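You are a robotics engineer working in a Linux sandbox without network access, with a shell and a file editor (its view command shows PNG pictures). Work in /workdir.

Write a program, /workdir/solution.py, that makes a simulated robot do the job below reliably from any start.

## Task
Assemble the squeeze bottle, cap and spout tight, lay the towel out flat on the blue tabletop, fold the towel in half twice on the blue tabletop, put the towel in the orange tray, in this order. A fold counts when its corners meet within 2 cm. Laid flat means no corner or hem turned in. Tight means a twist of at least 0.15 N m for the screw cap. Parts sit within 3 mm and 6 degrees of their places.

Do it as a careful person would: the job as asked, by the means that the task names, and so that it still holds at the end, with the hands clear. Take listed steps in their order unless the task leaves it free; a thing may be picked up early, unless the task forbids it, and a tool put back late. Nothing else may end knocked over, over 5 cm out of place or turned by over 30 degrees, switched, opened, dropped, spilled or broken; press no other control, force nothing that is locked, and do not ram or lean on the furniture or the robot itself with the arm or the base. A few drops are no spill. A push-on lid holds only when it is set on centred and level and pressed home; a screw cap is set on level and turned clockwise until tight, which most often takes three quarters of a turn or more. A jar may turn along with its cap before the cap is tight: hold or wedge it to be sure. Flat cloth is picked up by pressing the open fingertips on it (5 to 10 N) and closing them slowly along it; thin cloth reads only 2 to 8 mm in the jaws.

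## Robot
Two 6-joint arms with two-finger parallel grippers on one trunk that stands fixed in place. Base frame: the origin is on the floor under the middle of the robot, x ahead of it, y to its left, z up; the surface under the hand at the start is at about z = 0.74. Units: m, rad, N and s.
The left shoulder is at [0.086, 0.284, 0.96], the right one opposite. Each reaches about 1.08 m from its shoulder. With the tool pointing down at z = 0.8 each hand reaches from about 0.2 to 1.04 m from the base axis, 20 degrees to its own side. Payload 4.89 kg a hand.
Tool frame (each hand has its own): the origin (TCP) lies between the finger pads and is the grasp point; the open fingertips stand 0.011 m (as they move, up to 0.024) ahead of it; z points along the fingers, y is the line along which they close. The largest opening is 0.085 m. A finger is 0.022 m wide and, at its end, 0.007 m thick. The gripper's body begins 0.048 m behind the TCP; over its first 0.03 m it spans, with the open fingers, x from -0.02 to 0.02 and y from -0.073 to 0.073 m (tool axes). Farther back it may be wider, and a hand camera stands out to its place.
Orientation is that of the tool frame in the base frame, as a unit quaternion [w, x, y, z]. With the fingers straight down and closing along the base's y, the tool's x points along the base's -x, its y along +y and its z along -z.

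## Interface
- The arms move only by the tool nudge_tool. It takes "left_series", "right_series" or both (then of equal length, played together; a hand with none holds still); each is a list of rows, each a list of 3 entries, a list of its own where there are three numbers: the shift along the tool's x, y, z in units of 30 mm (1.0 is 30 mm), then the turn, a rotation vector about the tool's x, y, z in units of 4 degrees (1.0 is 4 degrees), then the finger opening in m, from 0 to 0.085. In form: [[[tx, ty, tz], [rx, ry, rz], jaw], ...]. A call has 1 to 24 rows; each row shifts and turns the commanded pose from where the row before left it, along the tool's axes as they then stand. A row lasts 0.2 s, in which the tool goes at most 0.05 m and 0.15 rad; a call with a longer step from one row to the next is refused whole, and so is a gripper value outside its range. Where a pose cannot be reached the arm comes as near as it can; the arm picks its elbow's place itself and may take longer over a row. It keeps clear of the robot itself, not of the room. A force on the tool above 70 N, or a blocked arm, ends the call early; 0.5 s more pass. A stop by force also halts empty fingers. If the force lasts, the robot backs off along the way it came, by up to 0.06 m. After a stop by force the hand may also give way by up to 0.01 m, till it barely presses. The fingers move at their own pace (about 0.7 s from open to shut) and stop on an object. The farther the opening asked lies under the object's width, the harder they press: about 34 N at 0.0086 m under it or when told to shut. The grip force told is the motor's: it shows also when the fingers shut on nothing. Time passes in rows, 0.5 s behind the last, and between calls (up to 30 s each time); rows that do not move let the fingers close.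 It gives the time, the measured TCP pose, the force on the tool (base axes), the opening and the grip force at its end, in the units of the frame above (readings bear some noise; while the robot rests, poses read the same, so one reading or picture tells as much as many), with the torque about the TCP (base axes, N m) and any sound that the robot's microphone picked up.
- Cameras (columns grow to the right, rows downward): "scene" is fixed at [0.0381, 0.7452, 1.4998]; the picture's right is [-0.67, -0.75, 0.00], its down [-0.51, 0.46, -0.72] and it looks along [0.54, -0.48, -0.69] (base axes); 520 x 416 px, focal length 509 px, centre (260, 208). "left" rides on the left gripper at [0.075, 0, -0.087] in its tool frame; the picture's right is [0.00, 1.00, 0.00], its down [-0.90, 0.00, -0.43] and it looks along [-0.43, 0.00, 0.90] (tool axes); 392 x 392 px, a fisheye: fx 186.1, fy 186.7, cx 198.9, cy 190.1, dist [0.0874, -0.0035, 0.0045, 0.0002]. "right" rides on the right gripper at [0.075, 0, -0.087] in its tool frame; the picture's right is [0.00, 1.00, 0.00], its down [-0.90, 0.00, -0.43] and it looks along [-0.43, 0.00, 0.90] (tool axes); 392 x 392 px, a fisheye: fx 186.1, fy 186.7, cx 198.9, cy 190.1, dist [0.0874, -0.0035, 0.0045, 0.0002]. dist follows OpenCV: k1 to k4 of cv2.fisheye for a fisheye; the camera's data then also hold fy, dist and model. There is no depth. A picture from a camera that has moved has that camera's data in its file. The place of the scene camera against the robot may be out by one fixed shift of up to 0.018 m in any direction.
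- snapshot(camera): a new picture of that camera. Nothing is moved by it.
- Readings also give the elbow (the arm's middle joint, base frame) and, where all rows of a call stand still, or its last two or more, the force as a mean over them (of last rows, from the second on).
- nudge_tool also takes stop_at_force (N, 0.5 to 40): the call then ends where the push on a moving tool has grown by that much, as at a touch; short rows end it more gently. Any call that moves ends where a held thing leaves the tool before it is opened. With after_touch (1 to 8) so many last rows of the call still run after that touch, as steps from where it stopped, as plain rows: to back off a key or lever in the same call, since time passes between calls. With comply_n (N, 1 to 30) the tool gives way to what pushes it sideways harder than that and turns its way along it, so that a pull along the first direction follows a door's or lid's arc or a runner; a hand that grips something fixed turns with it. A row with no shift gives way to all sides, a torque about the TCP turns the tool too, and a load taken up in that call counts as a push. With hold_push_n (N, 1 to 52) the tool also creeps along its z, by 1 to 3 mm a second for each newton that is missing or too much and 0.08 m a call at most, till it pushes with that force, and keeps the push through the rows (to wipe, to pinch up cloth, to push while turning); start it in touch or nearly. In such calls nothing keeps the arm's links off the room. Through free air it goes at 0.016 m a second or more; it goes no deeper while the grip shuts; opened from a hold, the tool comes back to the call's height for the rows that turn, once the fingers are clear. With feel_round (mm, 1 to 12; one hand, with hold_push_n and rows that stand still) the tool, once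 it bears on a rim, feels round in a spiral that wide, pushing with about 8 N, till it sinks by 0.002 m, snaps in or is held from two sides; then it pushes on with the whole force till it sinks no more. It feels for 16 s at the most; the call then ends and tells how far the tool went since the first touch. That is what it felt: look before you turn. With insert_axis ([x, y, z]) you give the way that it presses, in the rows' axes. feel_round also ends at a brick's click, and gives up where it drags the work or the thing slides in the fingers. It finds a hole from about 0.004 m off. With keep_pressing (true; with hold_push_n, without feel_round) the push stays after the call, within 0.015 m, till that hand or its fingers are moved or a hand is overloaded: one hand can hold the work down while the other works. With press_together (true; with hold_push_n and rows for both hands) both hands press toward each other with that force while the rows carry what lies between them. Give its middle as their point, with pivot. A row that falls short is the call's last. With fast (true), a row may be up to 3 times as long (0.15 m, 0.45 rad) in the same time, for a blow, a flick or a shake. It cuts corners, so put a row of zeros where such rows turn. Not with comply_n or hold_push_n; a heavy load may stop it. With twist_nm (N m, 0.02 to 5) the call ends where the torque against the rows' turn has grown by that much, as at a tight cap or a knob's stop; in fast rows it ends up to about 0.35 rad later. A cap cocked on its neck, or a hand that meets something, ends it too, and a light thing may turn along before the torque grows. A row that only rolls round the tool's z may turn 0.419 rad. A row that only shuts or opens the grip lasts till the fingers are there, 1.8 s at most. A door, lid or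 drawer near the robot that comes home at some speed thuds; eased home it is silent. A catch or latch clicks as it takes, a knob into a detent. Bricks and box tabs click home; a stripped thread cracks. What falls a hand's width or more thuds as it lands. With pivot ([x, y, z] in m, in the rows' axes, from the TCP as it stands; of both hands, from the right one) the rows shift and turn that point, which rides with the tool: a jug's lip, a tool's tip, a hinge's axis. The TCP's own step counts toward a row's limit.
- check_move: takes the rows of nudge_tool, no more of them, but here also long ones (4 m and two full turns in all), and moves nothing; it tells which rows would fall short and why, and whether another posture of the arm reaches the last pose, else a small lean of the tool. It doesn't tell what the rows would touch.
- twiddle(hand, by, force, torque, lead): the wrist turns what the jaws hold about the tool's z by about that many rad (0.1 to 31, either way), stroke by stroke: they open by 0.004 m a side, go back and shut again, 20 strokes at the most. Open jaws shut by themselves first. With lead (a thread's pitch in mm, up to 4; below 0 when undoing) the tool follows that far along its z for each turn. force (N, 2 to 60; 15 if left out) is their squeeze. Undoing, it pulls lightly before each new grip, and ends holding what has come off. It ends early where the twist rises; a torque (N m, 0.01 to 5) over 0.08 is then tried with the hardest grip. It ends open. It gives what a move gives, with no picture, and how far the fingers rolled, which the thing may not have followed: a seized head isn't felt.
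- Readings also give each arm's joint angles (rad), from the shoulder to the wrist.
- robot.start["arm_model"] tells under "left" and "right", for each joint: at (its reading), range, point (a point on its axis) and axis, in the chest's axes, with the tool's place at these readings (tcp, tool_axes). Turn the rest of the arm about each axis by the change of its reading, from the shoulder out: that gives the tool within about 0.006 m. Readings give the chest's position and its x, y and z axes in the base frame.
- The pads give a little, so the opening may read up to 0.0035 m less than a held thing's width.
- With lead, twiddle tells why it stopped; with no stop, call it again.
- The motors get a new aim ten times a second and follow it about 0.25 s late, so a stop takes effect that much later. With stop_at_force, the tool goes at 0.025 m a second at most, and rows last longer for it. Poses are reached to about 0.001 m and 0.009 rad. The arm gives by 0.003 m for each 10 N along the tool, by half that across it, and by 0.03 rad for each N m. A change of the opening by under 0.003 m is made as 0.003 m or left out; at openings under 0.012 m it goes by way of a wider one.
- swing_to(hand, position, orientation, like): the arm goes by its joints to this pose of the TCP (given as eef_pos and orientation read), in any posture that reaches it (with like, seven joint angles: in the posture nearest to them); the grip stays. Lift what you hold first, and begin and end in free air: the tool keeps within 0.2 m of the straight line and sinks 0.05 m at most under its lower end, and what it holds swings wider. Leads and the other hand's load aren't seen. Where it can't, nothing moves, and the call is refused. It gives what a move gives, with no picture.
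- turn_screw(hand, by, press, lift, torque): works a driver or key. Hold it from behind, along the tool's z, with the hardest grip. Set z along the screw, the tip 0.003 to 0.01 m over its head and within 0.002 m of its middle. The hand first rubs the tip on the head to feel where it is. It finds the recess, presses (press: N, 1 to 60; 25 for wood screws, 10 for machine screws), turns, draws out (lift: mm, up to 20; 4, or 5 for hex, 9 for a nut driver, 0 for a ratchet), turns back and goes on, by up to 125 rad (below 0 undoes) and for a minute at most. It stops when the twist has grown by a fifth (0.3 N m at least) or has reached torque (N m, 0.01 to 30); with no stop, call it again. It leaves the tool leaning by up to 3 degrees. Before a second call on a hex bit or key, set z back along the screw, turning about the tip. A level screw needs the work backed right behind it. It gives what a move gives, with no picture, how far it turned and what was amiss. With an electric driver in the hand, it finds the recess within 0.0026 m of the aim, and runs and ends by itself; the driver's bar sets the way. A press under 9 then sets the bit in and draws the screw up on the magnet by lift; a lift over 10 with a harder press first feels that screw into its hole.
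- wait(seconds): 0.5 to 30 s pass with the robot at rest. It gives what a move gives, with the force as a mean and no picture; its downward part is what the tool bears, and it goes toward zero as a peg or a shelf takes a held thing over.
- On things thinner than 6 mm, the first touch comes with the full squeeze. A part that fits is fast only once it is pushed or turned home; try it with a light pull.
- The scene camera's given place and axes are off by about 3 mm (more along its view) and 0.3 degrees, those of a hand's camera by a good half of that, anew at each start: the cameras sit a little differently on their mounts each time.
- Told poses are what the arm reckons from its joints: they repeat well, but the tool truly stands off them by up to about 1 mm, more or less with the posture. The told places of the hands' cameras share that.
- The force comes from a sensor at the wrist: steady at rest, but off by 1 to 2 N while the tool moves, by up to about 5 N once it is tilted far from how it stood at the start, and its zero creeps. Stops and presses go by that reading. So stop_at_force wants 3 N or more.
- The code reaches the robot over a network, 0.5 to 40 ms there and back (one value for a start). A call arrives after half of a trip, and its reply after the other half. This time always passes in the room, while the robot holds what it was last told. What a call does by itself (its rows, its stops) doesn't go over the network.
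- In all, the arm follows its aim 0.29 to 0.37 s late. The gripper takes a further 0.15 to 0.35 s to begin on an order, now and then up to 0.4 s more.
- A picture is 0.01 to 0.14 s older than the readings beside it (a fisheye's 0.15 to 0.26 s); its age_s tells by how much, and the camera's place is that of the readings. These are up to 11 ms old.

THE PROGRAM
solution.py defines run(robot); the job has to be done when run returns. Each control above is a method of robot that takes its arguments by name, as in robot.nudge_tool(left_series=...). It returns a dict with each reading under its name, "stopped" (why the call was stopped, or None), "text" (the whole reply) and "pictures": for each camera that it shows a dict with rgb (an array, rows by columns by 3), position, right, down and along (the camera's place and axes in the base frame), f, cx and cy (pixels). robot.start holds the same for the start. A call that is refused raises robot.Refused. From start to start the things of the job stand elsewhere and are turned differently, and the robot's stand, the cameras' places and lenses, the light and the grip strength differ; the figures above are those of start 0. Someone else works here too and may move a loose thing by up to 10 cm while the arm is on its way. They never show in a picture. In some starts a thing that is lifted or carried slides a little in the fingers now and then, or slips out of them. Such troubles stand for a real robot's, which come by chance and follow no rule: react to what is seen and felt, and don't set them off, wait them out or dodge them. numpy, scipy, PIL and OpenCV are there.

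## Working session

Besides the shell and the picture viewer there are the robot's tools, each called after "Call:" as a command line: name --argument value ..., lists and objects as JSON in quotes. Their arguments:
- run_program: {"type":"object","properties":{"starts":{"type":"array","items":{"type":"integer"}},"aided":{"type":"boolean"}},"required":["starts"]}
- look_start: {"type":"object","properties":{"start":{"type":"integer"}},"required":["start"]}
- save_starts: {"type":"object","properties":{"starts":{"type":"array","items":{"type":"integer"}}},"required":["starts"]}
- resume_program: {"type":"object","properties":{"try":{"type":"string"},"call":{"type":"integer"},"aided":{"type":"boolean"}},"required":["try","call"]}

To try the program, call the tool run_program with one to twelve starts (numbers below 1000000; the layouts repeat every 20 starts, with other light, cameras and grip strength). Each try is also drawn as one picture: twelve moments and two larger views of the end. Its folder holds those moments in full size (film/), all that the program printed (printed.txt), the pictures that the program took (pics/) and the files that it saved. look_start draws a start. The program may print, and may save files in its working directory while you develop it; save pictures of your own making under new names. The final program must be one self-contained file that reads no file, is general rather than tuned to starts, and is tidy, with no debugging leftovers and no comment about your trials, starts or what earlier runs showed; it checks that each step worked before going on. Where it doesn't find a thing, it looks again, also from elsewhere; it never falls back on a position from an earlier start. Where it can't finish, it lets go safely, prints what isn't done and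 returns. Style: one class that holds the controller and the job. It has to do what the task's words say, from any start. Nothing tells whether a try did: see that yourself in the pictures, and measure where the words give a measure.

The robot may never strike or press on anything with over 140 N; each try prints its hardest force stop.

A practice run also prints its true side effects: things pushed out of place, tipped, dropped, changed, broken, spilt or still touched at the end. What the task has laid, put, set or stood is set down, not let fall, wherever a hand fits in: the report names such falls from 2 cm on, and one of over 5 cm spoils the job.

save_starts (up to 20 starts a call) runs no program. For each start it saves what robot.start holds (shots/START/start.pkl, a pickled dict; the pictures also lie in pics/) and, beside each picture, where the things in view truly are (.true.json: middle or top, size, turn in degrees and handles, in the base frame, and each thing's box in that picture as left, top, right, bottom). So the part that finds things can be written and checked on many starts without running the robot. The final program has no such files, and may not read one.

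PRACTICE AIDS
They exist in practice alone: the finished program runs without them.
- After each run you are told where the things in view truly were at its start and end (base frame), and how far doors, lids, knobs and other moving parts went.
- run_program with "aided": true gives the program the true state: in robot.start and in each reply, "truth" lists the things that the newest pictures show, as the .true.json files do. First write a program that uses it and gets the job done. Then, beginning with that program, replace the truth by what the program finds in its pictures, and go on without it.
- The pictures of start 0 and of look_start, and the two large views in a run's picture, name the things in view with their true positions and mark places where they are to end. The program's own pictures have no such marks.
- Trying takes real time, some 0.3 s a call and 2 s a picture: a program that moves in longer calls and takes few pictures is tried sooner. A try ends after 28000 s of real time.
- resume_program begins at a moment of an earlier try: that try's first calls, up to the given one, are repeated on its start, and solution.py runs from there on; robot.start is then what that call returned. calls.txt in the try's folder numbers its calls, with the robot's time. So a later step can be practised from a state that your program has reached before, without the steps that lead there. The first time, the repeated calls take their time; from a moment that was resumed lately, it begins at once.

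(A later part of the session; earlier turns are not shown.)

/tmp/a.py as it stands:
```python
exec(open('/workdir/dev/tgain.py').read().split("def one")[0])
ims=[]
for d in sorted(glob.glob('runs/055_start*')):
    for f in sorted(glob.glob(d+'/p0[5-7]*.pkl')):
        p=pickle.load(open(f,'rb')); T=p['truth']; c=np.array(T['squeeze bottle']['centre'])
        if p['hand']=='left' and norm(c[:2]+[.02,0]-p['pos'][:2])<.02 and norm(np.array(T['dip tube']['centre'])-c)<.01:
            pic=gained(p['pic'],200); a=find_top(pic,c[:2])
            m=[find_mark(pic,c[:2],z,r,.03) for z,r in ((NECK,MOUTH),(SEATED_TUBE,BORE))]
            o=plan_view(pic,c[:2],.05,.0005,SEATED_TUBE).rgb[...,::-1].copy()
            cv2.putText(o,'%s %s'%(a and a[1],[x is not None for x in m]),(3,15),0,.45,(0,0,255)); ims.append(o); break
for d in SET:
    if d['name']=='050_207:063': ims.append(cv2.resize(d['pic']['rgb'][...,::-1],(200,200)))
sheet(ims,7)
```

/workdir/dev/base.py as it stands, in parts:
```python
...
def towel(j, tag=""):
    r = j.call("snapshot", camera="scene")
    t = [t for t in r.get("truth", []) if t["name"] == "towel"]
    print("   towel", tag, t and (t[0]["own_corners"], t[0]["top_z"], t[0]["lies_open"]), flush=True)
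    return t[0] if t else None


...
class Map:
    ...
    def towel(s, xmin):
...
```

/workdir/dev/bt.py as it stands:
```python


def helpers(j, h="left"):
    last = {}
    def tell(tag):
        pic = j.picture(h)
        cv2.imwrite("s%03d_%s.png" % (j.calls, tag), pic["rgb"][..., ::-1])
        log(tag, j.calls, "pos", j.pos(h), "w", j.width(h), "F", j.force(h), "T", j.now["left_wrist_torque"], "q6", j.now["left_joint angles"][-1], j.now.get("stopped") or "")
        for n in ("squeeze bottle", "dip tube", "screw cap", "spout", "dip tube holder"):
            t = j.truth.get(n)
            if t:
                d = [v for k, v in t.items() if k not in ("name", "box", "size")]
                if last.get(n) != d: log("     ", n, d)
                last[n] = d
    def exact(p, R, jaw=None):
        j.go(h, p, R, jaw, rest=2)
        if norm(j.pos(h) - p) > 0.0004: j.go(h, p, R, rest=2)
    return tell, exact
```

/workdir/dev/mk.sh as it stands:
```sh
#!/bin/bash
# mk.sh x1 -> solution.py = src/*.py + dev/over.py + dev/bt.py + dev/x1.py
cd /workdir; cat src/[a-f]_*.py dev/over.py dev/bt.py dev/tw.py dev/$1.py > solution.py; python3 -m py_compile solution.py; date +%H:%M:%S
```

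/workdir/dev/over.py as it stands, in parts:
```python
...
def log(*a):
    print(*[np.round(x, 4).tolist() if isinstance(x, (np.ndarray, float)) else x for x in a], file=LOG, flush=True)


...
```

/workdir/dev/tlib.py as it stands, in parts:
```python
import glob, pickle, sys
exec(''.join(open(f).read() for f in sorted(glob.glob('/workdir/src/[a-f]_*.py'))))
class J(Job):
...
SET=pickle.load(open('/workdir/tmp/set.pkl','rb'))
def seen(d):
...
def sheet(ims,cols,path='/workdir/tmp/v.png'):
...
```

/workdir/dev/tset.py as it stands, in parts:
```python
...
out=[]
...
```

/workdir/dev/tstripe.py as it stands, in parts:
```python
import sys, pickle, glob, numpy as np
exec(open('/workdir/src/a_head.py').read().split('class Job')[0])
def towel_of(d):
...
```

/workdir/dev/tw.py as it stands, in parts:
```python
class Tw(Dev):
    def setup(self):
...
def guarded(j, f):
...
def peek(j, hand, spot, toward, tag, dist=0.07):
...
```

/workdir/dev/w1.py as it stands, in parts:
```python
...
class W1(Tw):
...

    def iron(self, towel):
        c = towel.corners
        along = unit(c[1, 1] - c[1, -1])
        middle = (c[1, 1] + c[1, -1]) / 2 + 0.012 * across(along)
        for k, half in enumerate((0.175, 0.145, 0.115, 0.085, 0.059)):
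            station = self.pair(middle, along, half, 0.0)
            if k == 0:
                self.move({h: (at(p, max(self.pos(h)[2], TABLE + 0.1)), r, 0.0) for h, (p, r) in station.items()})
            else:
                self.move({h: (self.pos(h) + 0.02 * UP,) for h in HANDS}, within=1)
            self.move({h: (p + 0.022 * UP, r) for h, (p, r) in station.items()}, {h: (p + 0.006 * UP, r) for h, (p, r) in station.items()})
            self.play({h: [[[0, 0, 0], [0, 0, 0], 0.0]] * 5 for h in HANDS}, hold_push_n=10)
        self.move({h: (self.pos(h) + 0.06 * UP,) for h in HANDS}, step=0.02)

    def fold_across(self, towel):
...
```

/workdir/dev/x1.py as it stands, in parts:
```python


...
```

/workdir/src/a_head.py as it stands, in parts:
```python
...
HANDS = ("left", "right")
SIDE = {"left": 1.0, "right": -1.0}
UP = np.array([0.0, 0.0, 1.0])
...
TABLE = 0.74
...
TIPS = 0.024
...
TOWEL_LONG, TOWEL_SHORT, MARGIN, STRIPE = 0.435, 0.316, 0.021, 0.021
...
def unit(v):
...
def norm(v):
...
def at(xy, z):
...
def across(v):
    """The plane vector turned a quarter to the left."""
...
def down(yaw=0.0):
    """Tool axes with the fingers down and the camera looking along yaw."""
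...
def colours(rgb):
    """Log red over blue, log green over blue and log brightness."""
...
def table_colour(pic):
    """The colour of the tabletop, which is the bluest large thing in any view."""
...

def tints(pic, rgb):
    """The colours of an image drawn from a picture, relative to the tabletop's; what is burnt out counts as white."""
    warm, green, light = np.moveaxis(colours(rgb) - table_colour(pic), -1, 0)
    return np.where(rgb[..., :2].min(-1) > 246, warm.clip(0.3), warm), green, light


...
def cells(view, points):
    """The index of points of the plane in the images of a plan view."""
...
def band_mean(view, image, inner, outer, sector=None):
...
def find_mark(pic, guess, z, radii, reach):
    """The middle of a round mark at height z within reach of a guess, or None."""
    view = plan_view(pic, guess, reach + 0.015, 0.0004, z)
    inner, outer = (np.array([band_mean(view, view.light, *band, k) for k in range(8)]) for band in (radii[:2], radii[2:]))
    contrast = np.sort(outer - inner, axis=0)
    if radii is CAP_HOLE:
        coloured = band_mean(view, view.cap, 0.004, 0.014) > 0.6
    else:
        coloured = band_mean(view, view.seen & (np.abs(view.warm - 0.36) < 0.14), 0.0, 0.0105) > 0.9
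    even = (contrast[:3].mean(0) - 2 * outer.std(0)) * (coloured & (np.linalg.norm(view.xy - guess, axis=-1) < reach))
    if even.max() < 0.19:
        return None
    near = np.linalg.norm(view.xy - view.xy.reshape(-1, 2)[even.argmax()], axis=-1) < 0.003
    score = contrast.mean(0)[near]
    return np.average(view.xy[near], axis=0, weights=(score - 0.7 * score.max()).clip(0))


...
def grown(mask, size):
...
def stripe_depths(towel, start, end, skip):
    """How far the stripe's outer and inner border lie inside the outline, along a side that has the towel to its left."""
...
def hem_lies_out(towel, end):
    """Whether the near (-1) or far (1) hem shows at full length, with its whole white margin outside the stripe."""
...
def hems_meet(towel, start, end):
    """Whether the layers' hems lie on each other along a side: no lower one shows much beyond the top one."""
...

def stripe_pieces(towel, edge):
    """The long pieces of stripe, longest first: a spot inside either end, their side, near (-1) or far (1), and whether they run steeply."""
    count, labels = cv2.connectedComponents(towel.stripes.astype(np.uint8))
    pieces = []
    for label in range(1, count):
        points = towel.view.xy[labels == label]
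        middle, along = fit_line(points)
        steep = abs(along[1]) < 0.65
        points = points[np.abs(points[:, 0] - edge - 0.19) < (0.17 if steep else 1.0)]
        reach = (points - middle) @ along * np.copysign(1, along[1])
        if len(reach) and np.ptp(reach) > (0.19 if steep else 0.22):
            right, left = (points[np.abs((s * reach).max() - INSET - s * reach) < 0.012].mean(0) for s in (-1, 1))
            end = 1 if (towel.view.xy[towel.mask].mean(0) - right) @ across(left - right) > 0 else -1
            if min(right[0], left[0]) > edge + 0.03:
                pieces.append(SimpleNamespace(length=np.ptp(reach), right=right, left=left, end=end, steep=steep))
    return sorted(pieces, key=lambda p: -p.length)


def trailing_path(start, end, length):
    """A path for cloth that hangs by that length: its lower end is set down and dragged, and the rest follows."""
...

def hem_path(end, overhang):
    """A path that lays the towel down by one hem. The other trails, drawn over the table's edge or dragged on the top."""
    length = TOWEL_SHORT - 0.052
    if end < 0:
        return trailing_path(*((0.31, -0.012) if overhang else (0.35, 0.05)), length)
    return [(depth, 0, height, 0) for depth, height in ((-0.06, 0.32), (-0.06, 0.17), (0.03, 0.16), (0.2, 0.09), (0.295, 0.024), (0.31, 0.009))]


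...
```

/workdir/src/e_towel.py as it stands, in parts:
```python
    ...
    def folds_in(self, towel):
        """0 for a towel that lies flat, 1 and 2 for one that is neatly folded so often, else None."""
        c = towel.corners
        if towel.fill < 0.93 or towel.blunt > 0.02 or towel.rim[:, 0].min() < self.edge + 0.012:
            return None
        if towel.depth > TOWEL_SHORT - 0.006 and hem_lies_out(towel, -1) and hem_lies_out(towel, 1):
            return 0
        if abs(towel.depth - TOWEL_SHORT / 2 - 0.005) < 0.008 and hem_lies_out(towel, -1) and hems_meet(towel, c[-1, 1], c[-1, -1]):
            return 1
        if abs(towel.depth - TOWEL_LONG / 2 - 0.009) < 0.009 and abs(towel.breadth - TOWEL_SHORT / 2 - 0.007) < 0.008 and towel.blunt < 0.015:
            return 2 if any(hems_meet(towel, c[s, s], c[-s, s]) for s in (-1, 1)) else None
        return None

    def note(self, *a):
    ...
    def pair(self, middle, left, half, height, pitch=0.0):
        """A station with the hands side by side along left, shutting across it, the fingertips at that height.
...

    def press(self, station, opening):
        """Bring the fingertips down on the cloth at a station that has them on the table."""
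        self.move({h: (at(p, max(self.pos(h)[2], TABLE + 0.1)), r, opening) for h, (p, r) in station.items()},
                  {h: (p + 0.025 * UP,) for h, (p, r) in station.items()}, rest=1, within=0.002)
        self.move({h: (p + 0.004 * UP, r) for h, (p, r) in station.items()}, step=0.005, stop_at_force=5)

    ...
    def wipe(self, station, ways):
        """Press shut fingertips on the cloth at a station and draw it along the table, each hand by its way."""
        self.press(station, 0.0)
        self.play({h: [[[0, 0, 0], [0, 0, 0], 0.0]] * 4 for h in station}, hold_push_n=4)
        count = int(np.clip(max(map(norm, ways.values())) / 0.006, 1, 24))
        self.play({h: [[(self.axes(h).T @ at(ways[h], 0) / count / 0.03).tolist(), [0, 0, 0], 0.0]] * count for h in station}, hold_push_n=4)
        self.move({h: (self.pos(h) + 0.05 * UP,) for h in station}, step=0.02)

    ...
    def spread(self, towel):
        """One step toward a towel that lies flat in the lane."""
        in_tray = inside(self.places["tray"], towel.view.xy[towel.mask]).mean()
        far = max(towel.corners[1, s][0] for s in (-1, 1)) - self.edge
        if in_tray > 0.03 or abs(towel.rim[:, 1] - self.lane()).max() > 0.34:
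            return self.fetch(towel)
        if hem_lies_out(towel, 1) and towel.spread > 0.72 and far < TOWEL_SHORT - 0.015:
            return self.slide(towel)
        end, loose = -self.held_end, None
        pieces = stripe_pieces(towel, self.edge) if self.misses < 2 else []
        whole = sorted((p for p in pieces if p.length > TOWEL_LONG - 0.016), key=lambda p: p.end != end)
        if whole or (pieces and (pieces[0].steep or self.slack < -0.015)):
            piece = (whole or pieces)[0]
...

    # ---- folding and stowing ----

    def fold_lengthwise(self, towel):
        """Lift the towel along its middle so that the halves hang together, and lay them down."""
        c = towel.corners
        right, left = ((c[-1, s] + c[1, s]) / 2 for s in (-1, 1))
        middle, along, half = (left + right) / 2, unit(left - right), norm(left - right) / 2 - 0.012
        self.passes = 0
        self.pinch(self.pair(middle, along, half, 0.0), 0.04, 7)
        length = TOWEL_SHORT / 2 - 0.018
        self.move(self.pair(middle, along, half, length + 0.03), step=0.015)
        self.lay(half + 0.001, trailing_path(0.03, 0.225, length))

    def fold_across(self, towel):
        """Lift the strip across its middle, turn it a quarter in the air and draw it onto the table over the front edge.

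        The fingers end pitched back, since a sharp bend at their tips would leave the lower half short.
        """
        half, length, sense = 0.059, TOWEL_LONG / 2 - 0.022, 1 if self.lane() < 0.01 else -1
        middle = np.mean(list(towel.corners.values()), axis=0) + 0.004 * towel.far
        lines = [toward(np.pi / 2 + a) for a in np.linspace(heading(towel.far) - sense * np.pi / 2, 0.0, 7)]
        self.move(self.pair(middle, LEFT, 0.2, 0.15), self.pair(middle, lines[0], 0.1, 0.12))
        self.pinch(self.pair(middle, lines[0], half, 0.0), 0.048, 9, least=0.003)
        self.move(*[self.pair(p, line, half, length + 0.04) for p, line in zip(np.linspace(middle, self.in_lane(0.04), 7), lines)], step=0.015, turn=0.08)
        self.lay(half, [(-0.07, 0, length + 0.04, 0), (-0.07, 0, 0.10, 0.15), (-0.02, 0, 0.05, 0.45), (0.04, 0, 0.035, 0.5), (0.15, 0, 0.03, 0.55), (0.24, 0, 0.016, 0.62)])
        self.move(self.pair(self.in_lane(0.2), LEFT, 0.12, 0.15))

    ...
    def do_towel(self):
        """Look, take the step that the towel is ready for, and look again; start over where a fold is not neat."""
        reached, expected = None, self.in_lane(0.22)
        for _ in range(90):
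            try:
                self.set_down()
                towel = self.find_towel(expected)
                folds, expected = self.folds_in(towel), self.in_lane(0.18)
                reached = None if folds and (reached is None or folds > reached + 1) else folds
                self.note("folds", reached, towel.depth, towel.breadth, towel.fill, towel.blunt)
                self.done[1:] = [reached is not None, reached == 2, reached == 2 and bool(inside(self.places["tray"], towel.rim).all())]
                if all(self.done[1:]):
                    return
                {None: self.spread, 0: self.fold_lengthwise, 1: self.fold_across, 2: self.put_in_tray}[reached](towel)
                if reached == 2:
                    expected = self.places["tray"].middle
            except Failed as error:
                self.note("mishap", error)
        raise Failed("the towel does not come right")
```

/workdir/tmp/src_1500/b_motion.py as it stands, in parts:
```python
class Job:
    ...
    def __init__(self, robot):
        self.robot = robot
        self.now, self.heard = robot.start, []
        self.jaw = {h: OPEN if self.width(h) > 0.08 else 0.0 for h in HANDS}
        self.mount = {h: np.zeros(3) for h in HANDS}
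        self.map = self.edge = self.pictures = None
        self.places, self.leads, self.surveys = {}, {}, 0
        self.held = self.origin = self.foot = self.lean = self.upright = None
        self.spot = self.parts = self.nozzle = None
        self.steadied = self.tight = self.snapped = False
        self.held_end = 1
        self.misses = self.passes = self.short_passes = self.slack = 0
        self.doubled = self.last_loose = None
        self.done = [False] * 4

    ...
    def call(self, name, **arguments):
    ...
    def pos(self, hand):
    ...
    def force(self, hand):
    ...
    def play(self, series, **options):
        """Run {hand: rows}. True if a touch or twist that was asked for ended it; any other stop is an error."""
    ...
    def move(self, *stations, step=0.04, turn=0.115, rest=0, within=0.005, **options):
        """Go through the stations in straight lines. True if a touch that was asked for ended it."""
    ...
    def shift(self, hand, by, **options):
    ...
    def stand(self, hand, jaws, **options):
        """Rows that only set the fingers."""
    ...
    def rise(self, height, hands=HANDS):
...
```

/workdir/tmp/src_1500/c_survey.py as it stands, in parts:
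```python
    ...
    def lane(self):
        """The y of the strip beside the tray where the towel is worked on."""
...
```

View /workdir/tmp/v.png

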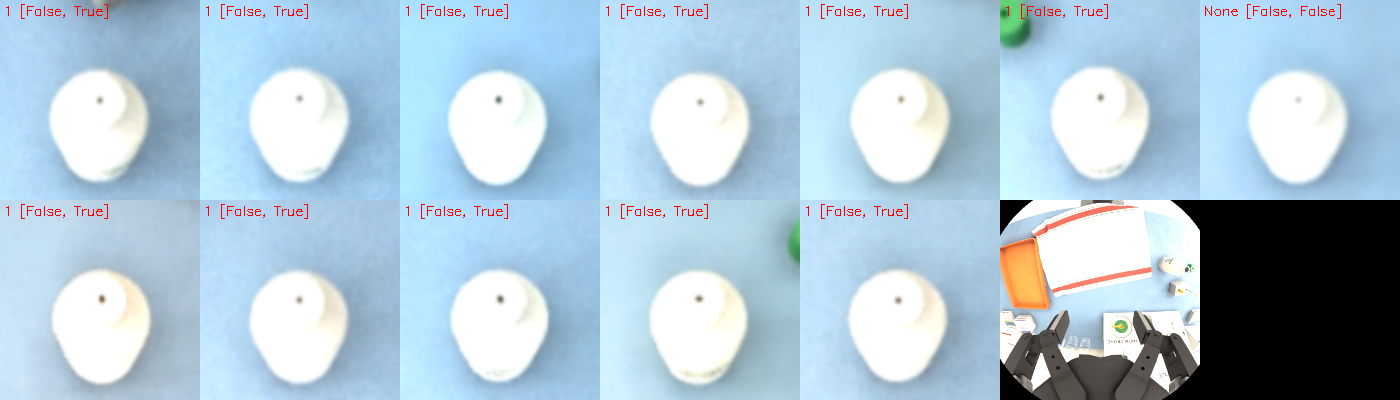

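```bash
cd /workdir; python3 - <<'E'
p='/workdir/src/a_head.py'; s=open(p).read()
s=s.replace('''def tints(pic, rgb):
    """The colours of an image drawn from a picture, relative to the tabletop's; what is burnt out counts as white."""
    warm, green, light = np.moveaxis(colours(rgb) - table_colour(pic), -1, 0)
    return np.where(rgb[..., :2].min(-1) > 246, warm.clip(0.3), warm), green, light
''','''def burnt(rgb):
    return rgb[..., :2].min(-1) > 246


def tints(pic, rgb):
    """The colours of an image drawn from a picture, relative to the tabletop's; what is burnt out counts as white."""
    warm, green, light = np.moveaxis(colours(rgb) - table_colour(pic), -1, 0)
    return np.where(burnt(rgb), warm.clip(0.3), warm), green, light
''')
s=s.replace('''    contrast = np.sort(outer - inner, axis=0)
''','''    contrast = np.sort(outer - inner, axis=0) * (1 + band_mean(view, burnt(view.rgb), *radii[2:]))
''')
open(p,'w').write(s)
E
python3 /tmp/a.py; python3 dev/tset.py; cat > /tmp/b.py <<'E'
exec(open('/workdir/dev/tlib.py').read())
rows=[]
for d in SET:
    if d['kind']!='fold' or d['name']<'040': continue
    j,t=seen(d)
    if t is None or t.fill<.93 or t.blunt>.02 or abs(t.depth-.228)>.014 or abs(t.breadth-.166)>.012: continue
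    v=t.view; plain=~grown(~t.mask,21)&~grown(t.stripes,31)
    L=v.light-np.median(v.light[plain]); 
    inner=~grown(~t.mask,41)&plain
    side=np.sign((v.xy[t.stripes].mean(0)-t.middle)@t.left); c=t.corners
    o,i=stripe_depths(t,c[side,side],c[-side,side],.012)
    rows.append((d['gap'],'%-12s g%2d %s d%3d b%3d fill %.3f bl%2d out%2.0f in%2.0f | min %.2f inner %.2f sd %.3f top %d'%(d['name'],d['gap']*1000,'ok' if j.folds_in(t)==2 else 'NO',t.depth*1000,t.breadth*1000,t.fill,t.blunt*1000,o.min()*1000,i.max()*1000,L[plain].min(),L[inner].min(),L[plain].std(),d['top']*1000-740)))
for r in sorted(rows): print(r[1])
E
python3 /tmp/b.py
```

```text
flat 112
strip 88
fold 118
055_309:209  g 4 ok d228 b164 fill 0.986 bl 8 out22 in43 | min -0.08 inner -0.08 sd 0.020 top 26
055_310:220  g 5 ok d224 b164 fill 0.997 bl 6 out22 in43 | min -0.06 inner -0.04 sd 0.016 top 19
049_107:194  g 6 ok d232 b168 fill 0.964 bl11 out23 in44 | min -0.12 inner -0.11 sd 0.033 top 16
041_2:076    g 6 ok d227 b164 fill 0.973 bl11 out22 in44 | min -0.07 inner -0.07 sd 0.027 top 21
049_108:204  g 6 ok d232 b164 fill 0.966 bl11 out22 in44 | min -0.14 inner -0.11 sd 0.032 top 22
044_1:081    g 6 ok d231 b165 fill 0.969 bl10 out22 in44 | min -0.05 inner -0.05 sd 0.017 top 15
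050_201:148  g 6 ok d231 b166 fill 0.971 bl 9 out22 in44 | min -0.10 inner -0.06 sd 0.018 top 15
049_105:230  g 7 ok d233 b166 fill 0.971 bl 8 out23 in44 | min -0.15 inner -0.15 sd 0.046 top 15
050_209:105  g 7 ok d228 b165 fill 0.986 bl 7 out22 in44 | min -0.08 inner -0.07 sd 0.026 top 14
044_2:094    g 7 ok d227 b162 fill 0.988 bl 9 out21 in44 | min -0.16 inner -0.16 sd 0.033 top 27
049_119:222  g 7 ok d227 b163 fill 0.987 bl 6 out22 in43 | min -0.04 inner -0.04 sd 0.015 top 13
051_116:030  g 7 ok d231 b165 fill 0.982 bl 7 out23 in44 | min -0.14 inner -0.13 sd 0.051 top 15
055_308:323  g 7 ok d223 b164 fill 0.979 bl11 out22 in45 | min -0.11 inner -0.11 sd 0.019 top 34
055_310:199  g 7 ok d227 b165 fill 0.984 bl 7 out22 in43 | min -0.12 inner -0.12 sd 0.031 top 18
054_272:125  g 7 ok d227 b170 fill 0.961 bl11 out22 in44 | min -0.19 inner -0.17 sd 0.035 top 23
055_300:319  g 7 ok d224 b162 fill 0.986 bl 9 out23 in45 | min -0.16 inner -0.09 sd 0.024 top 31
054_272:117  g 7 ok d227 b167 fill 0.977 bl 8 out22 in44 | min -0.13 inner -0.11 sd 0.028 top 18
050_200:114  g 7 ok d227 b167 fill 0.987 bl 7 out22 in46 | min -0.10 inner -0.04 sd 0.020 top 17
050_202:101  g 7 ok d228 b167 fill 0.962 bl10 out22 in43 | min -0.11 inner -0.11 sd 0.028 top 17
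054_272:100  g 7 ok d228 b167 fill 0.966 bl 7 out22 in43 | min -0.05 inner -0.05 sd 0.017 top 14
044_0:078    g 7 ok d230 b165 fill 0.974 bl 9 out23 in43 | min -0.09 inner -0.09 sd 0.025 top 16
044_6:125    g 7 ok d232 b167 fill 0.974 bl 8 out23 in44 | min -0.08 inner -0.06 sd 0.021 top 14
049_101:199  g 7 ok d228 b163 fill 0.975 bl 8 out21 in43 | min -0.07 inner -0.06 sd 0.019 top 20
044_6:141    g 8 ok d229 b166 fill 0.988 bl 6 out23 in44 | min -0.04 inner -0.03 sd 0.013 top 17
041_12:084   g 8 ok d231 b165 fill 0.973 bl 8 out22 in44 | min -0.09 inner -0.09 sd 0.031 top 15
044_11:081   g 8 ok d230 b166 fill 0.973 bl 9 out23 in45 | min -0.11 inner -0.11 sd 0.032 top 16
040_0:118    g 8 ok d231 b162 fill 0.973 bl11 out22 in44 | min -0.08 inner -0.07 sd 0.019 top 20
055_306:346  g 8 ok d228 b165 fill 0.976 bl 7 out23 in44 | min -0.27 inner -0.22 sd 0.041 top 20
055_308:302  g 9 ok d225 b166 fill 0.977 bl 7 out21 in44 | min -0.04 inner -0.04 sd 0.008 top 18
055_309:190  g 9 ok d230 b164 fill 0.975 bl 9 out21 in43 | min -0.10 inner -0.09 sd 0.026 top 22
055_314:250  g 9 ok d226 b164 fill 0.986 bl 4 out22 in43 | min -0.06 inner -0.05 sd 0.017 top 19
049_119:240  g 9 ok d226 b165 fill 0.986 bl 7 out21 in47 | min -0.08 inner -0.06 sd 0.025 top 17
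054_272:133  g 9 ok d227 b166 fill 0.973 bl10 out22 in44 | min -0.18 inner -0.18 sd 0.035 top 25
049_107:212  g 9 ok d229 b165 fill 0.992 bl 7 out23 in44 | min -0.11 inner -0.10 sd 0.023 top 19
049_102:197  g 9 ok d230 b167 fill 0.973 bl10 out23 in46 | min -0.11 inner -0.11 sd 0.033 top 22
050_209:127  g10 ok d227 b167 fill 0.982 bl 7 out21 in48 | min -0.07 inner -0.06 sd 0.021 top 19
055_300:300  g10 ok d229 b167 fill 0.966 bl11 out22 in46 | min -0.25 inner -0.09 sd 0.026 top 26
049_102:213  g10 NO d227 b174 fill 0.948 bl16 out23 in48 | min -0.09 inner -0.06 sd 0.024 top 17
055_303:517  g10 ok d232 b168 fill 0.988 bl 6 out23 in45 | min -0.05 inner -0.05 sd 0.020 top 24
050_200:092  g10 ok d230 b167 fill 0.977 bl 8 out23 in44 | min -0.04 inner -0.04 sd 0.012 top 16
055_314:218  g10 ok d228 b165 fill 0.983 bl 6 out21 in42 | min -0.13 inner -0.13 sd 0.036 top 24
055_303:498  g10 ok d233 b168 fill 0.975 bl 7 out22 in44 | min -0.06 inner -0.05 sd 0.015 top 17
042_8:032    g11 ok d227 b164 fill 0.973 bl 7 out22 in44 | min -0.03 inner -0.03 sd 0.009 top 14
055_315:200  g11 ok d227 b162 fill 0.987 bl 7 out23 in44 | min -0.05 inner -0.05 sd 0.010 top 15
044_2:078    g11 ok d229 b165 fill 0.959 bl11 out22 in45 | min -0.10 inner -0.10 sd 0.031 top 22
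055_303:314  g11 ok d233 b168 fill 0.969 bl 8 out22 in45 | min -0.05 inner -0.05 sd 0.018 top 18
049_104:232  g11 ok d231 b168 fill 0.961 bl13 out22 in47 | min -0.17 inner -0.17 sd 0.049 top 20
044_11:097   g11 ok d225 b167 fill 0.995 bl 8 out23 in48 | min -0.06 inner -0.06 sd 0.014 top 19
055_318:294  g12 ok d225 b167 fill 0.978 bl 9 out22 in48 | min -0.20 inner -0.18 sd 0.035 top 29
050_201:170  g12 ok d228 b167 fill 0.989 bl 7 out23 in47 | min -0.13 inner -0.09 sd 0.028 top 19
055_318:273  g12 ok d229 b166 fill 0.974 bl 9 out22 in46 | min -0.06 inner -0.06 sd 0.021 top 21
044_16:076   g12 ok d229 b164 fill 0.973 bl 9 out22 in43 | min -0.18 inner -0.16 sd 0.051 top 19
055_314:230  g12 ok d229 b165 fill 0.973 bl 7 out22 in44 | min -0.13 inner -0.13 sd 0.037 top 24
050_202:123  g13 ok d223 b162 fill 0.986 bl 7 out22 in43 | min -0.13 inner -0.11 sd 0.022 top 24
055_317:259  g13 ok d233 b167 fill 0.957 bl 9 out21 in44 | min -0.15 inner -0.14 sd 0.031 top 23
055_315:219  g14 ok d224 b167 fill 0.982 bl 8 out23 in48 | min -0.07 inner -0.05 sd 0.021 top 19
040_2:092    g15 ok d224 b162 fill 0.977 bl 7 out22 in48 | min -0.26 inner -0.26 sd 0.050 top 29
050_210:098  g17 ok d222 b170 fill 0.950 bl14 out22 in50 | min -0.19 inner -0.15 sd 0.046 top 13
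050_210:108  g17 NO d219 b171 fill 0.944 bl17 out22 in52 | min -0.20 inner -0.16 sd 0.053 top 18
041_13:104   g17 ok d225 b166 fill 0.981 bl 9 out22 in45 | min -0.26 inner -0.21 sd 0.053 top 29
041_12:100   g17 ok d231 b169 fill 0.967 bl13 out22 in53 | min -0.26 inner -0.26 sd 0.057 top 25
049_101:217  g19 NO d224 b166 fill 0.977 bl 7 out24 in56 | min -0.27 inner -0.26 sd 0.051 top 24
049_104:250  g19 NO d223 b166 fill 0.985 bl10 out26 in58 | min -0.58 inner -0.58 sd 0.089 top 31
040_8:150    g20 ok d228 b164 fill 0.973 bl11 out23 in44 | min -0.06 inner -0.06 sd 0.014 top 19
041_13:088   g21 ok d227 b170 fill 0.960 bl 9 out23 in50 | min -0.24 inner -0.14 sd 0.036 top 25
055_313:415  g21 ok d227 b165 fill 0.984 bl 8 out22 in44 | min -0.06 inner -0.06 sd 0.022 top 19
055_300:208  g24 NO d230 b177 fill 0.942 bl16 out19 in45 | min -0.39 inner -0.09 sd 0.053 top 22
055_313:396  g24 ok d231 b165 fill 0.973 bl 9 out22 in44 | min -0.07 inner -0.07 sd 0.019 top 14
049_105:246  g25 NO d226 b174 fill 0.963 bl 9 out25 in65 | min -0.25 inner -0.25 sd 0.056 top 28
054_280:082  g26 NO d228 b174 fill 0.939 bl17 out22 in52 | min -0.10 inner -0.09 sd 0.026 top 29
055_306:204  g30 ok d230 b164 fill 0.968 bl14 out23 in44 | min -0.21 inner -0.21 sd 0.055 top 22
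040_8:167    g30 NO d225 b172 fill 0.952 bl14 out23 in55 | min -0.26 inner -0.24 sd 0.032 top 24
055_306:214  g30 NO d230 b165 fill 0.951 bl17 out22 in45 | min -0.20 inner -0.20 sd 0.052 top 22
044_1:097    g32 NO d224 b166 fill 0.977 bl 8 out25 in72 | min -0.73 inner -0.56 sd 0.119 top 32
049_108:223  g40 NO d225 b166 fill 0.966 bl12 out24 in79 | min -0.81 inner -0.76 sd 0.122 top 37
055_306:365  g59 ok d223 b162 fill 0.988 bl 9 out22 in43 | min -0.60 inner -0.56 sd 0.104 top 39
```

View /workdir/tmp/v.png

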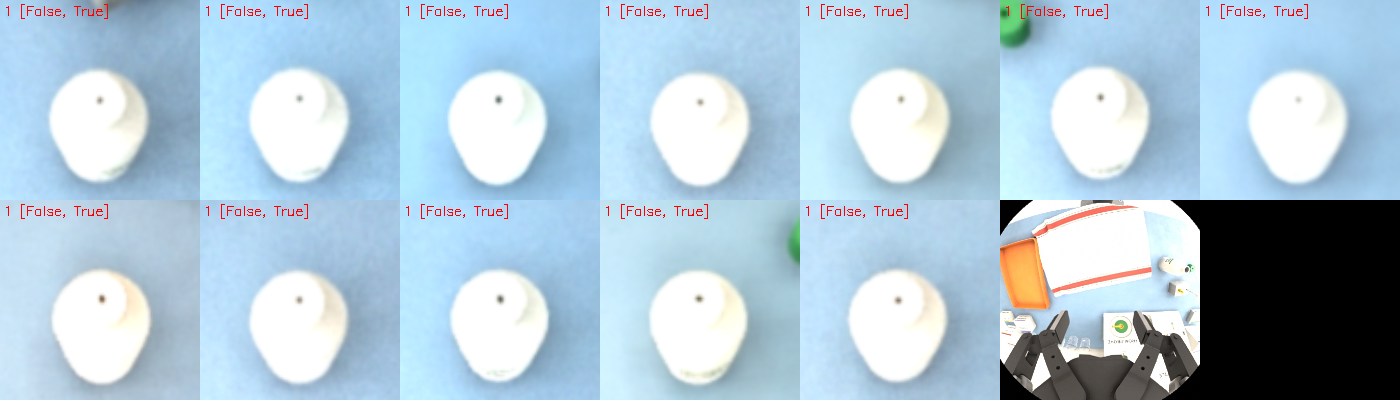

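```bash
cd /workdir; python3 - <<'E'
p='/workdir/src/a_head.py'; s=open(p).read()
s=s.replace('''def stripe_pieces(''','''def ridged(towel):
    """Whether a ridge or a turned-back layer casts a shadow on the towel's plain part."""
    light = towel.view.light[~grown(~towel.mask, 21) & ~grown(towel.stripes, 31)]
    return light.min() < np.median(light) - 0.2


def stripe_pieces(''')
s=s.replace('''def hem_path(''','''def draping_path(end, length):
    """A path for folded cloth that hangs by that length: it is lowered beyond the table's edge and drawn onto the top.

    The fingers end pitched back, since a sharp bend at their tips would leave the lower half short.
    """
    path = [(-0.07, length + 0.04, 0), (-0.07, 0.10, 0.15), (-0.02, 0.05, 0.45), (0.04, 0.035, 0.5), (end - 0.09, 0.03, 0.55), (end, 0.016, 0.62)]
    return [(depth, 0, height, pitch) for depth, height, pitch in path]


def hem_path(''')
open(p,'w').write(s)
p='/workdir/src/e_towel.py'; s=open(p).read()
s=s.replace('''            return 2 if any(hems_meet(towel, c[s, s], c[-s, s]) for s in (-1, 1)) else None''','''            return 2 if any(hems_meet(towel, c[s, s], c[-s, s]) for s in (-1, 1)) and not ridged(towel) else None''')
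s=s.replace('''trailing_path(0.03, 0.225, length))''','''draping_path(0.22, length))''')
s=s.replace('''        """Lift the strip across its middle, turn it a quarter in the air and draw it onto the table over the front edge.

        The fingers end pitched back, since a sharp bend at their tips would leave the lower half short.
        """
''','''        """Lift the strip across its middle, turn it a quarter in the air and lay it down."""
''')
s=s.replace('''[(-0.07, 0, length + 0.04, 0), (-0.07, 0, 0.10, 0.15), (-0.02, 0, 0.05, 0.45), (0.04, 0, 0.035, 0.5), (0.15, 0, 0.03, 0.55), (0.24, 0, 0.016, 0.62)])''','''draping_path(0.24, length))''')
s=s.replace("for _ in range(90):","for _ in range(140):")
open(p,'w').write(s)
E
cat > /tmp/c.py <<'E'
exec(open('/workdir/dev/tlib.py').read())
ims=[]
for d in SET:
    if d['name']<'044': continue
    j,t=seen(d)
    if t is None: continue
    f=j.folds_in(t); c=t.corners
    if (d['kind']=='flat' and d['open']>.985 and f!=0) or (d['kind']=='strip' and (f==1)!=(d['gap']<.02) and d['gap']<.04):
        o=t.view.rgb[...,::-1].copy()
        for p in d['own']:
            a,b=cells(t.view,p[:2]); cv2.circle(o,(int(b),int(a)),4,(0,200,0),1)
        for p in c.values():
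            a,b=cells(t.view,p); cv2.drawMarker(o,(int(b),int(a)),(255,0,0),0,10)
        i,k=cells(t.view,t.middle); o=cv2.getRectSubPix(o,(490,370),(int(k),int(i)))
        for n,x in enumerate((d['name']+' %s'%f,'gap %d z%s'%(d['gap']*1000,(d['own'][:,2]*1000-740).round().astype(int).tolist()),'d%d b%d f%.3f bl%d'%(t.depth*1000,t.breadth*1000,t.fill,t.blunt*1000),'%s %s'%(hem_lies_out(t,-1),hem_lies_out(t,1)))): cv2.putText(o,x,(110,130+n*24),0,.7,(0,0,0),2)
        ims.append(cv2.resize(o,None,fx=.75,fy=.75,interpolation=cv2.INTER_AREA))
print(len(ims)); sheet(ims,5)
E
python3 /tmp/c.py
```

```text
8
```

View /workdir/tmp/v.png

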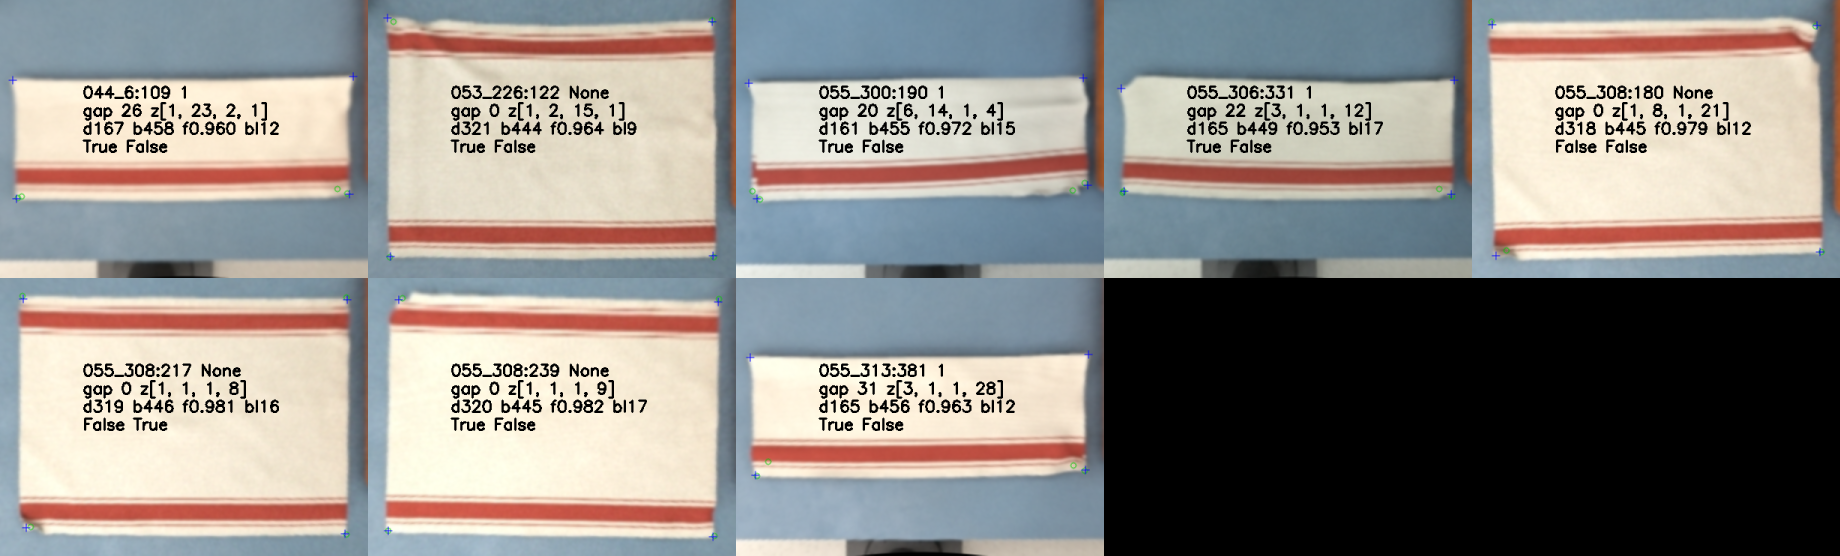

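```bash
cd /workdir; grep -n -E '^see|folds' runs/044_start6/log.txt | cut -c1-150 | sed -n 7,16p; sed -n '94,98p' runs/044_start6/calls.txt; cat > dev/u1.py <<'E'


class U(Tw):
    def state(self, tag):
        self.rise(TABLE + 0.1)
        self.call("snapshot", camera="scene")
        own = np.array(self.truth["towel"]["own_corners"])
        log(tag, self.calls, round(self.now["time"]), (own[:, 2] * 1000 - 740).round(), own[self.k] if hasattr(self, "k") else "", self.truth["towel"]["top_z"])
        return own

    def iron(self, hand, corner, inward, push, rows=4, deep=0.007):
        axes = down(-SIDE[hand] * np.pi / 2)
        tip = lambda d, z: at(corner + d * inward, TABLE + TIPS + z)
        self.move({hand: (tip(0.045, 0.1), axes, 0.0)}, {hand: (tip(0.045, 0.02),)}, rest=1, within=0.002)
        self.move({hand: (tip(0.045, 0.005),)}, {hand: (tip(deep, 0.005),)}, step=0.006)
        self.stand(hand, [0.0] * rows, hold_push_n=push)
        log("  pressed", self.pos(hand), self.force(hand))
        self.shift(hand, 0.05 * UP, step=0.02)


def run(robot):
    j = U(robot); j.setup()
    def f():
        own = j.state("start")
        j.k = k = own[:, 2].argmax()
        others = own[np.arange(4) != k, :2]
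        d = np.linalg.norm(others - own[k, :2], axis=1); o = others[d.argsort()]
        corner = o[0] + o[1] - o[2]
        inward = unit(o[0] - corner) + unit(o[1] - corner)
        hand = "left" if corner[1] > j.lane() else "right"
        log(corner, own[k], inward, hand)
        for push, rows, deep in ((8, 4, .007), (8, 20, .016), (25, 8, .007), (25, 20, .018)):
            j.iron(hand, corner, inward, push, rows, deep)
            j.state("iron %s" % [push, rows, deep])
        peek(j, hand, corner, unit(across(inward)), "a", 0.03)
    guarded(j, f)
E
sh dev/mk.sh u1
```

```text
13:   32 folds None 0.3193 0.3775 0.8804 0.0341
17:see 46 t 131 0.79 0.77 [] [0.741, 0.742, 0.741, 0.741]
18:   46 folds None 0.2947 0.4213 0.9363 0.0439
22:see 59 t 171 0.77 0.774 [] [0.745, 0.742, 0.742, 0.748]
23:   59 folds None 0.3 0.4462 0.8272 0.0725
27:see 71 t 220 0.9 0.767 [] [0.741, 0.741, 0.741, 0.741]
28:   71 folds None 0.3207 0.4483 0.9009 0.0347
32:see 86 t 261 0.82 0.75 [] [0.747, 0.676, 0.681, 0.741]
33:   86 folds None 0.2509 0.4463 0.9661 0.0136
35:see 96 t 282 1.0 0.759 [] [0.744, 0.759, 0.741, 0.741]
94 278.5 s nudge_tool
95 282.1 s nudge_tool
96 282.2 s snapshot
97 287.4 s nudge_tool
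98 288.4 s wait
16:10:23
```

Call:
resume_program --try "044_start6" --call 96 --aided true

```text
start 6: the program ran to its end; ended at 310 s after 17 calls; force stops 1, the hardest at 70 N; side effects: wu cloth is still touched; picture: runs/056_start6/film.png
truly, at the start (base frame, m): squeeze bottle middle [0.474, 0.227, 0.804], turned 119.0 degrees; dip tube middle [0.753, 0.202, 0.806], turned -101.0 degrees; screw cap middle [0.584, 0.212, 0.752], turned -165.0 degrees; spout middle [0.738, 0.15, 0.806], turned -101.0 degrees; towel middle [0.701, -0.038, 0.757], its own corners [[0.656, -0.115, 0.741], [0.723, -0.16, 0.741], [0.671, 0.067, 0.741], [0.623, 0.131, 0.741]], 30% lying open; blue tabletop top [0.72, -0.1, 0.74], turned 90.0 degrees; tray top [0.61, -0.465, 0.744], turned -90.0 degrees; dip tube holder middle [0.748, 0.179, 0.765], turned -101.0 degrees
truly, at the end (base frame, m): squeeze bottle middle [0.474, 0.227, 0.804], turned 119.0 degrees; dip tube middle [0.753, 0.202, 0.806], turned -101.0 degrees; screw cap middle [0.584, 0.212, 0.752], turned -165.0 degrees; spout middle [0.738, 0.15, 0.806], turned -101.0 degrees; towel middle [0.549, -0.112, 0.741], its own corners [[0.702, -0.335, 0.744], [0.387, -0.324, 0.741], [0.397, 0.111, 0.741], [0.713, 0.095, 0.741]], 100% lying open; blue tabletop top [0.72, -0.1, 0.74], turned 90.0 degrees; tray top [0.61, -0.465, 0.744], turned -90.0 degrees; orange tray middle [0.61, -0.465, 0.757], turned -90.0 degrees
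```

```bash
cd /workdir; cat runs/056_start6/log.txt; tail -8 runs/056_start6/trace.txt | cut -c1-330
```

```text
start 1 282 [4.0, 19.0, 1.0, 1.0]  0.759
[0.392, -0.314] [0.399, -0.312, 0.759] [1.0198, 0.9524] right
  pressed [0.3994, -0.3065, 0.7663] [2.0, -0.2, 3.1]
iron [8, 4, 0.007] 7 293 [4.0, 14.0, 1.0, 1.0] [0.39, -0.321, 0.754] 0.754
  pressed [0.4096, -0.2992, 0.7657] [1.6, 0.0, 1.2]
iron [8, 20, 0.016] 13 304 [4.0, 15.0, 1.0, 1.0] [0.39, -0.321, 0.755] 0.755
EXC RuntimeError: stopped in row 4 (right hand): the force on the tool passed its limit at 70 N (the readings are from after the stop); the commanded pose is now the measured one ['guarded:1690', 'f:1736', 'iron:1719', 'stand:657', 'play:622']
8 nudge_tool t=294.7 {} | r [0.4377, -0.2711, 0.7843] F[0.9, 0.1, 0.0] T[-0.02, 0.11, 0.02] w0.0000 []
9 nudge_tool t=297.3 {} | r [0.4088, -0.299, 0.7688] F[0.9, 0.3, -0.3] T[-0.04, 0.11, 0.02] w0.0000 []
10 nudge_tool t=302.0 {'hold_push_n': 8} | r [0.4096, -0.2992, 0.7657] F[1.6, 0.0, 1.2] T[-0.01, 0.15, 0.01] w0.0000 []
11 nudge_tool t=303.3 {} | r [0.4092, -0.2993, 0.8143] F[0.1, 0.2, -0.3] T[-0.04, 0.01, 0.01] w0.0000 []
12 nudge_tool t=304.2 {} | r [0.4088, -0.2994, 0.8397] F[0.7, 0.1, -0.4] T[-0.02, 0.1, 0.01] w0.0000 []
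14 nudge_tool t=305.9 {} | r [0.438, -0.2708, 0.7839] F[0.9, -0.2, -0.1] T[0.05, 0.12, 0.02] w0.0000 []
15 nudge_tool t=308.9 {} | r [0.3992, -0.3068, 0.7691] F[0.8, 0.2, -0.1] T[-0.02, 0.09, 0.02] w0.0000 []
16 nudge_tool t=310.2 {'hold_push_n': 25} | r [0.4001, -0.3068, 0.7652] F[1.2, -0.1, 0.3] T[0.0, 0.16, 0.02] w0.0000 ['stopped in row 4 (right hand): the force on the tool passed its limit at 70 N (the readings are from after the stop); the commanded pose is now the measured one']
```

```bash
cd /workdir; python3 - <<'E'
p='/workdir/src/e_towel.py'; s=open(p).read()
s=s.replace('''    def press(self, station, opening):
        """Bring the fingertips down on the cloth at a station that has them on the table."""
        self.move({h: (at(p, max(self.pos(h)[2], TABLE + 0.1)), r, opening) for h, (p, r) in station.items()},
                  {h: (p + 0.025 * UP,) for h, (p, r) in station.items()}, rest=1, within=0.002)
        self.move(''','''    def hover(self, station, opening):
        self.move({h: (at(p, max(self.pos(h)[2], TABLE + 0.1)), r, opening) for h, (p, r) in station.items()},
                  {h: (p + 0.025 * UP,) for h, (p, r) in station.items()}, rest=1, within=0.002)

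    def bear_down(self, hands):
        self.play({h: [[[0, 0, 0], [0, 0, 0], 0.0]] * 4 for h in hands}, hold_push_n=4)

    def press(self, station, opening):
        """Bring the fingertips down on the cloth at a station that has them on the table."""
        self.hover(station, opening)
        self.move(''')
s=s.replace('''        self.play({h: [[[0, 0, 0], [0, 0, 0], 0.0]] * 4 for h in station}, hold_push_n=4)
''','''        self.bear_down(station)
''')
s=s.replace('''        if towel.depth > TOWEL_SHORT - 0.006 and hem_lies_out(towel, -1) and hem_lies_out(towel, 1):''','''        if self.ironed and towel.depth > TOWEL_SHORT - 0.006 and hem_lies_out(towel, -1) and hem_lies_out(towel, 1):''')
s=s.replace('''        if in_tray > 0.03 or abs(''','''        unfolded = towel.depth > TOWEL_SHORT - 0.006 and towel.breadth > TOWEL_LONG - 0.003 and towel.fill > 0.93 and towel.blunt < 0.022
        if unfolded and not self.ironed and towel.rim[:, 0].min() > self.edge + 0.008:
            return self.iron(towel)
        self.ironed = False
        if in_tray > 0.03 or abs(''')
s=s.replace('''    # ---- folding and stowing ----
''','''    def iron(self, towel):
        """Sweep shut fingertips out over each corner and press it flat."""
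        self.ironed = True
        self.note("iron")
        for end in (1, -1):
            inner, *sweep = [self.pair(towel.middle + end * (TOWEL_SHORT / 2 - inset) * towel.far, towel.left, TOWEL_LONG / 2 - inset, height)
                             for inset, height in ((0.042, 0.0), (0.042, 0.005), (0.008, 0.005))]
            self.hover(inner, 0.0)
            self.move(*sweep, step=0.006)
            self.bear_down(HANDS)
            self.rise(TABLE + 0.1)

    # ---- folding and stowing ----
''')
open(p,'w').write(s)
p='/workdir/src/b_motion.py'; s=open(p).read()
s=s.replace("self.steadied = self.tight = self.snapped = False","self.steadied = self.tight = self.snapped = self.ironed = False")
open(p,'w').write(s)
p='/workdir/dev/tlib.py'; s=open(p).read()
s=s.replace("s.d=d;","s.d=d; s.ironed=True;")
open(p,'w').write(s)
E
cat > dev/u2.py <<'E'


class Stop(Exception):
    pass


class U(Tw):
    cap = 330

    def find_towel(self, expected):
        t = super().find_towel(expected)
        if self.now["time"] - self.robot.start["time"] > self.cap: raise Stop("cap")
        return t

    def iron(self, towel):
        self.cap = max(self.cap, self.now["time"] + 40)
        super().iron(towel)

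    def fold_lengthwise(self, towel):
        self.cap = self.now["time"] + 75
        super().fold_lengthwise(towel)

    def fold_across(self, towel):
        self.cap = self.now["time"] + 75
        super().fold_across(towel)

    def put_in_tray(self, towel):
        self.cap = 0
        super().put_in_tray(towel)


def run(robot):
    j = U(robot); j.setup()
    def f():
        j.do_towel()
        log("END", j.now["time"])
    guarded(j, f)
E
sh dev/mk.sh u2
```

```text
16:20:46
```

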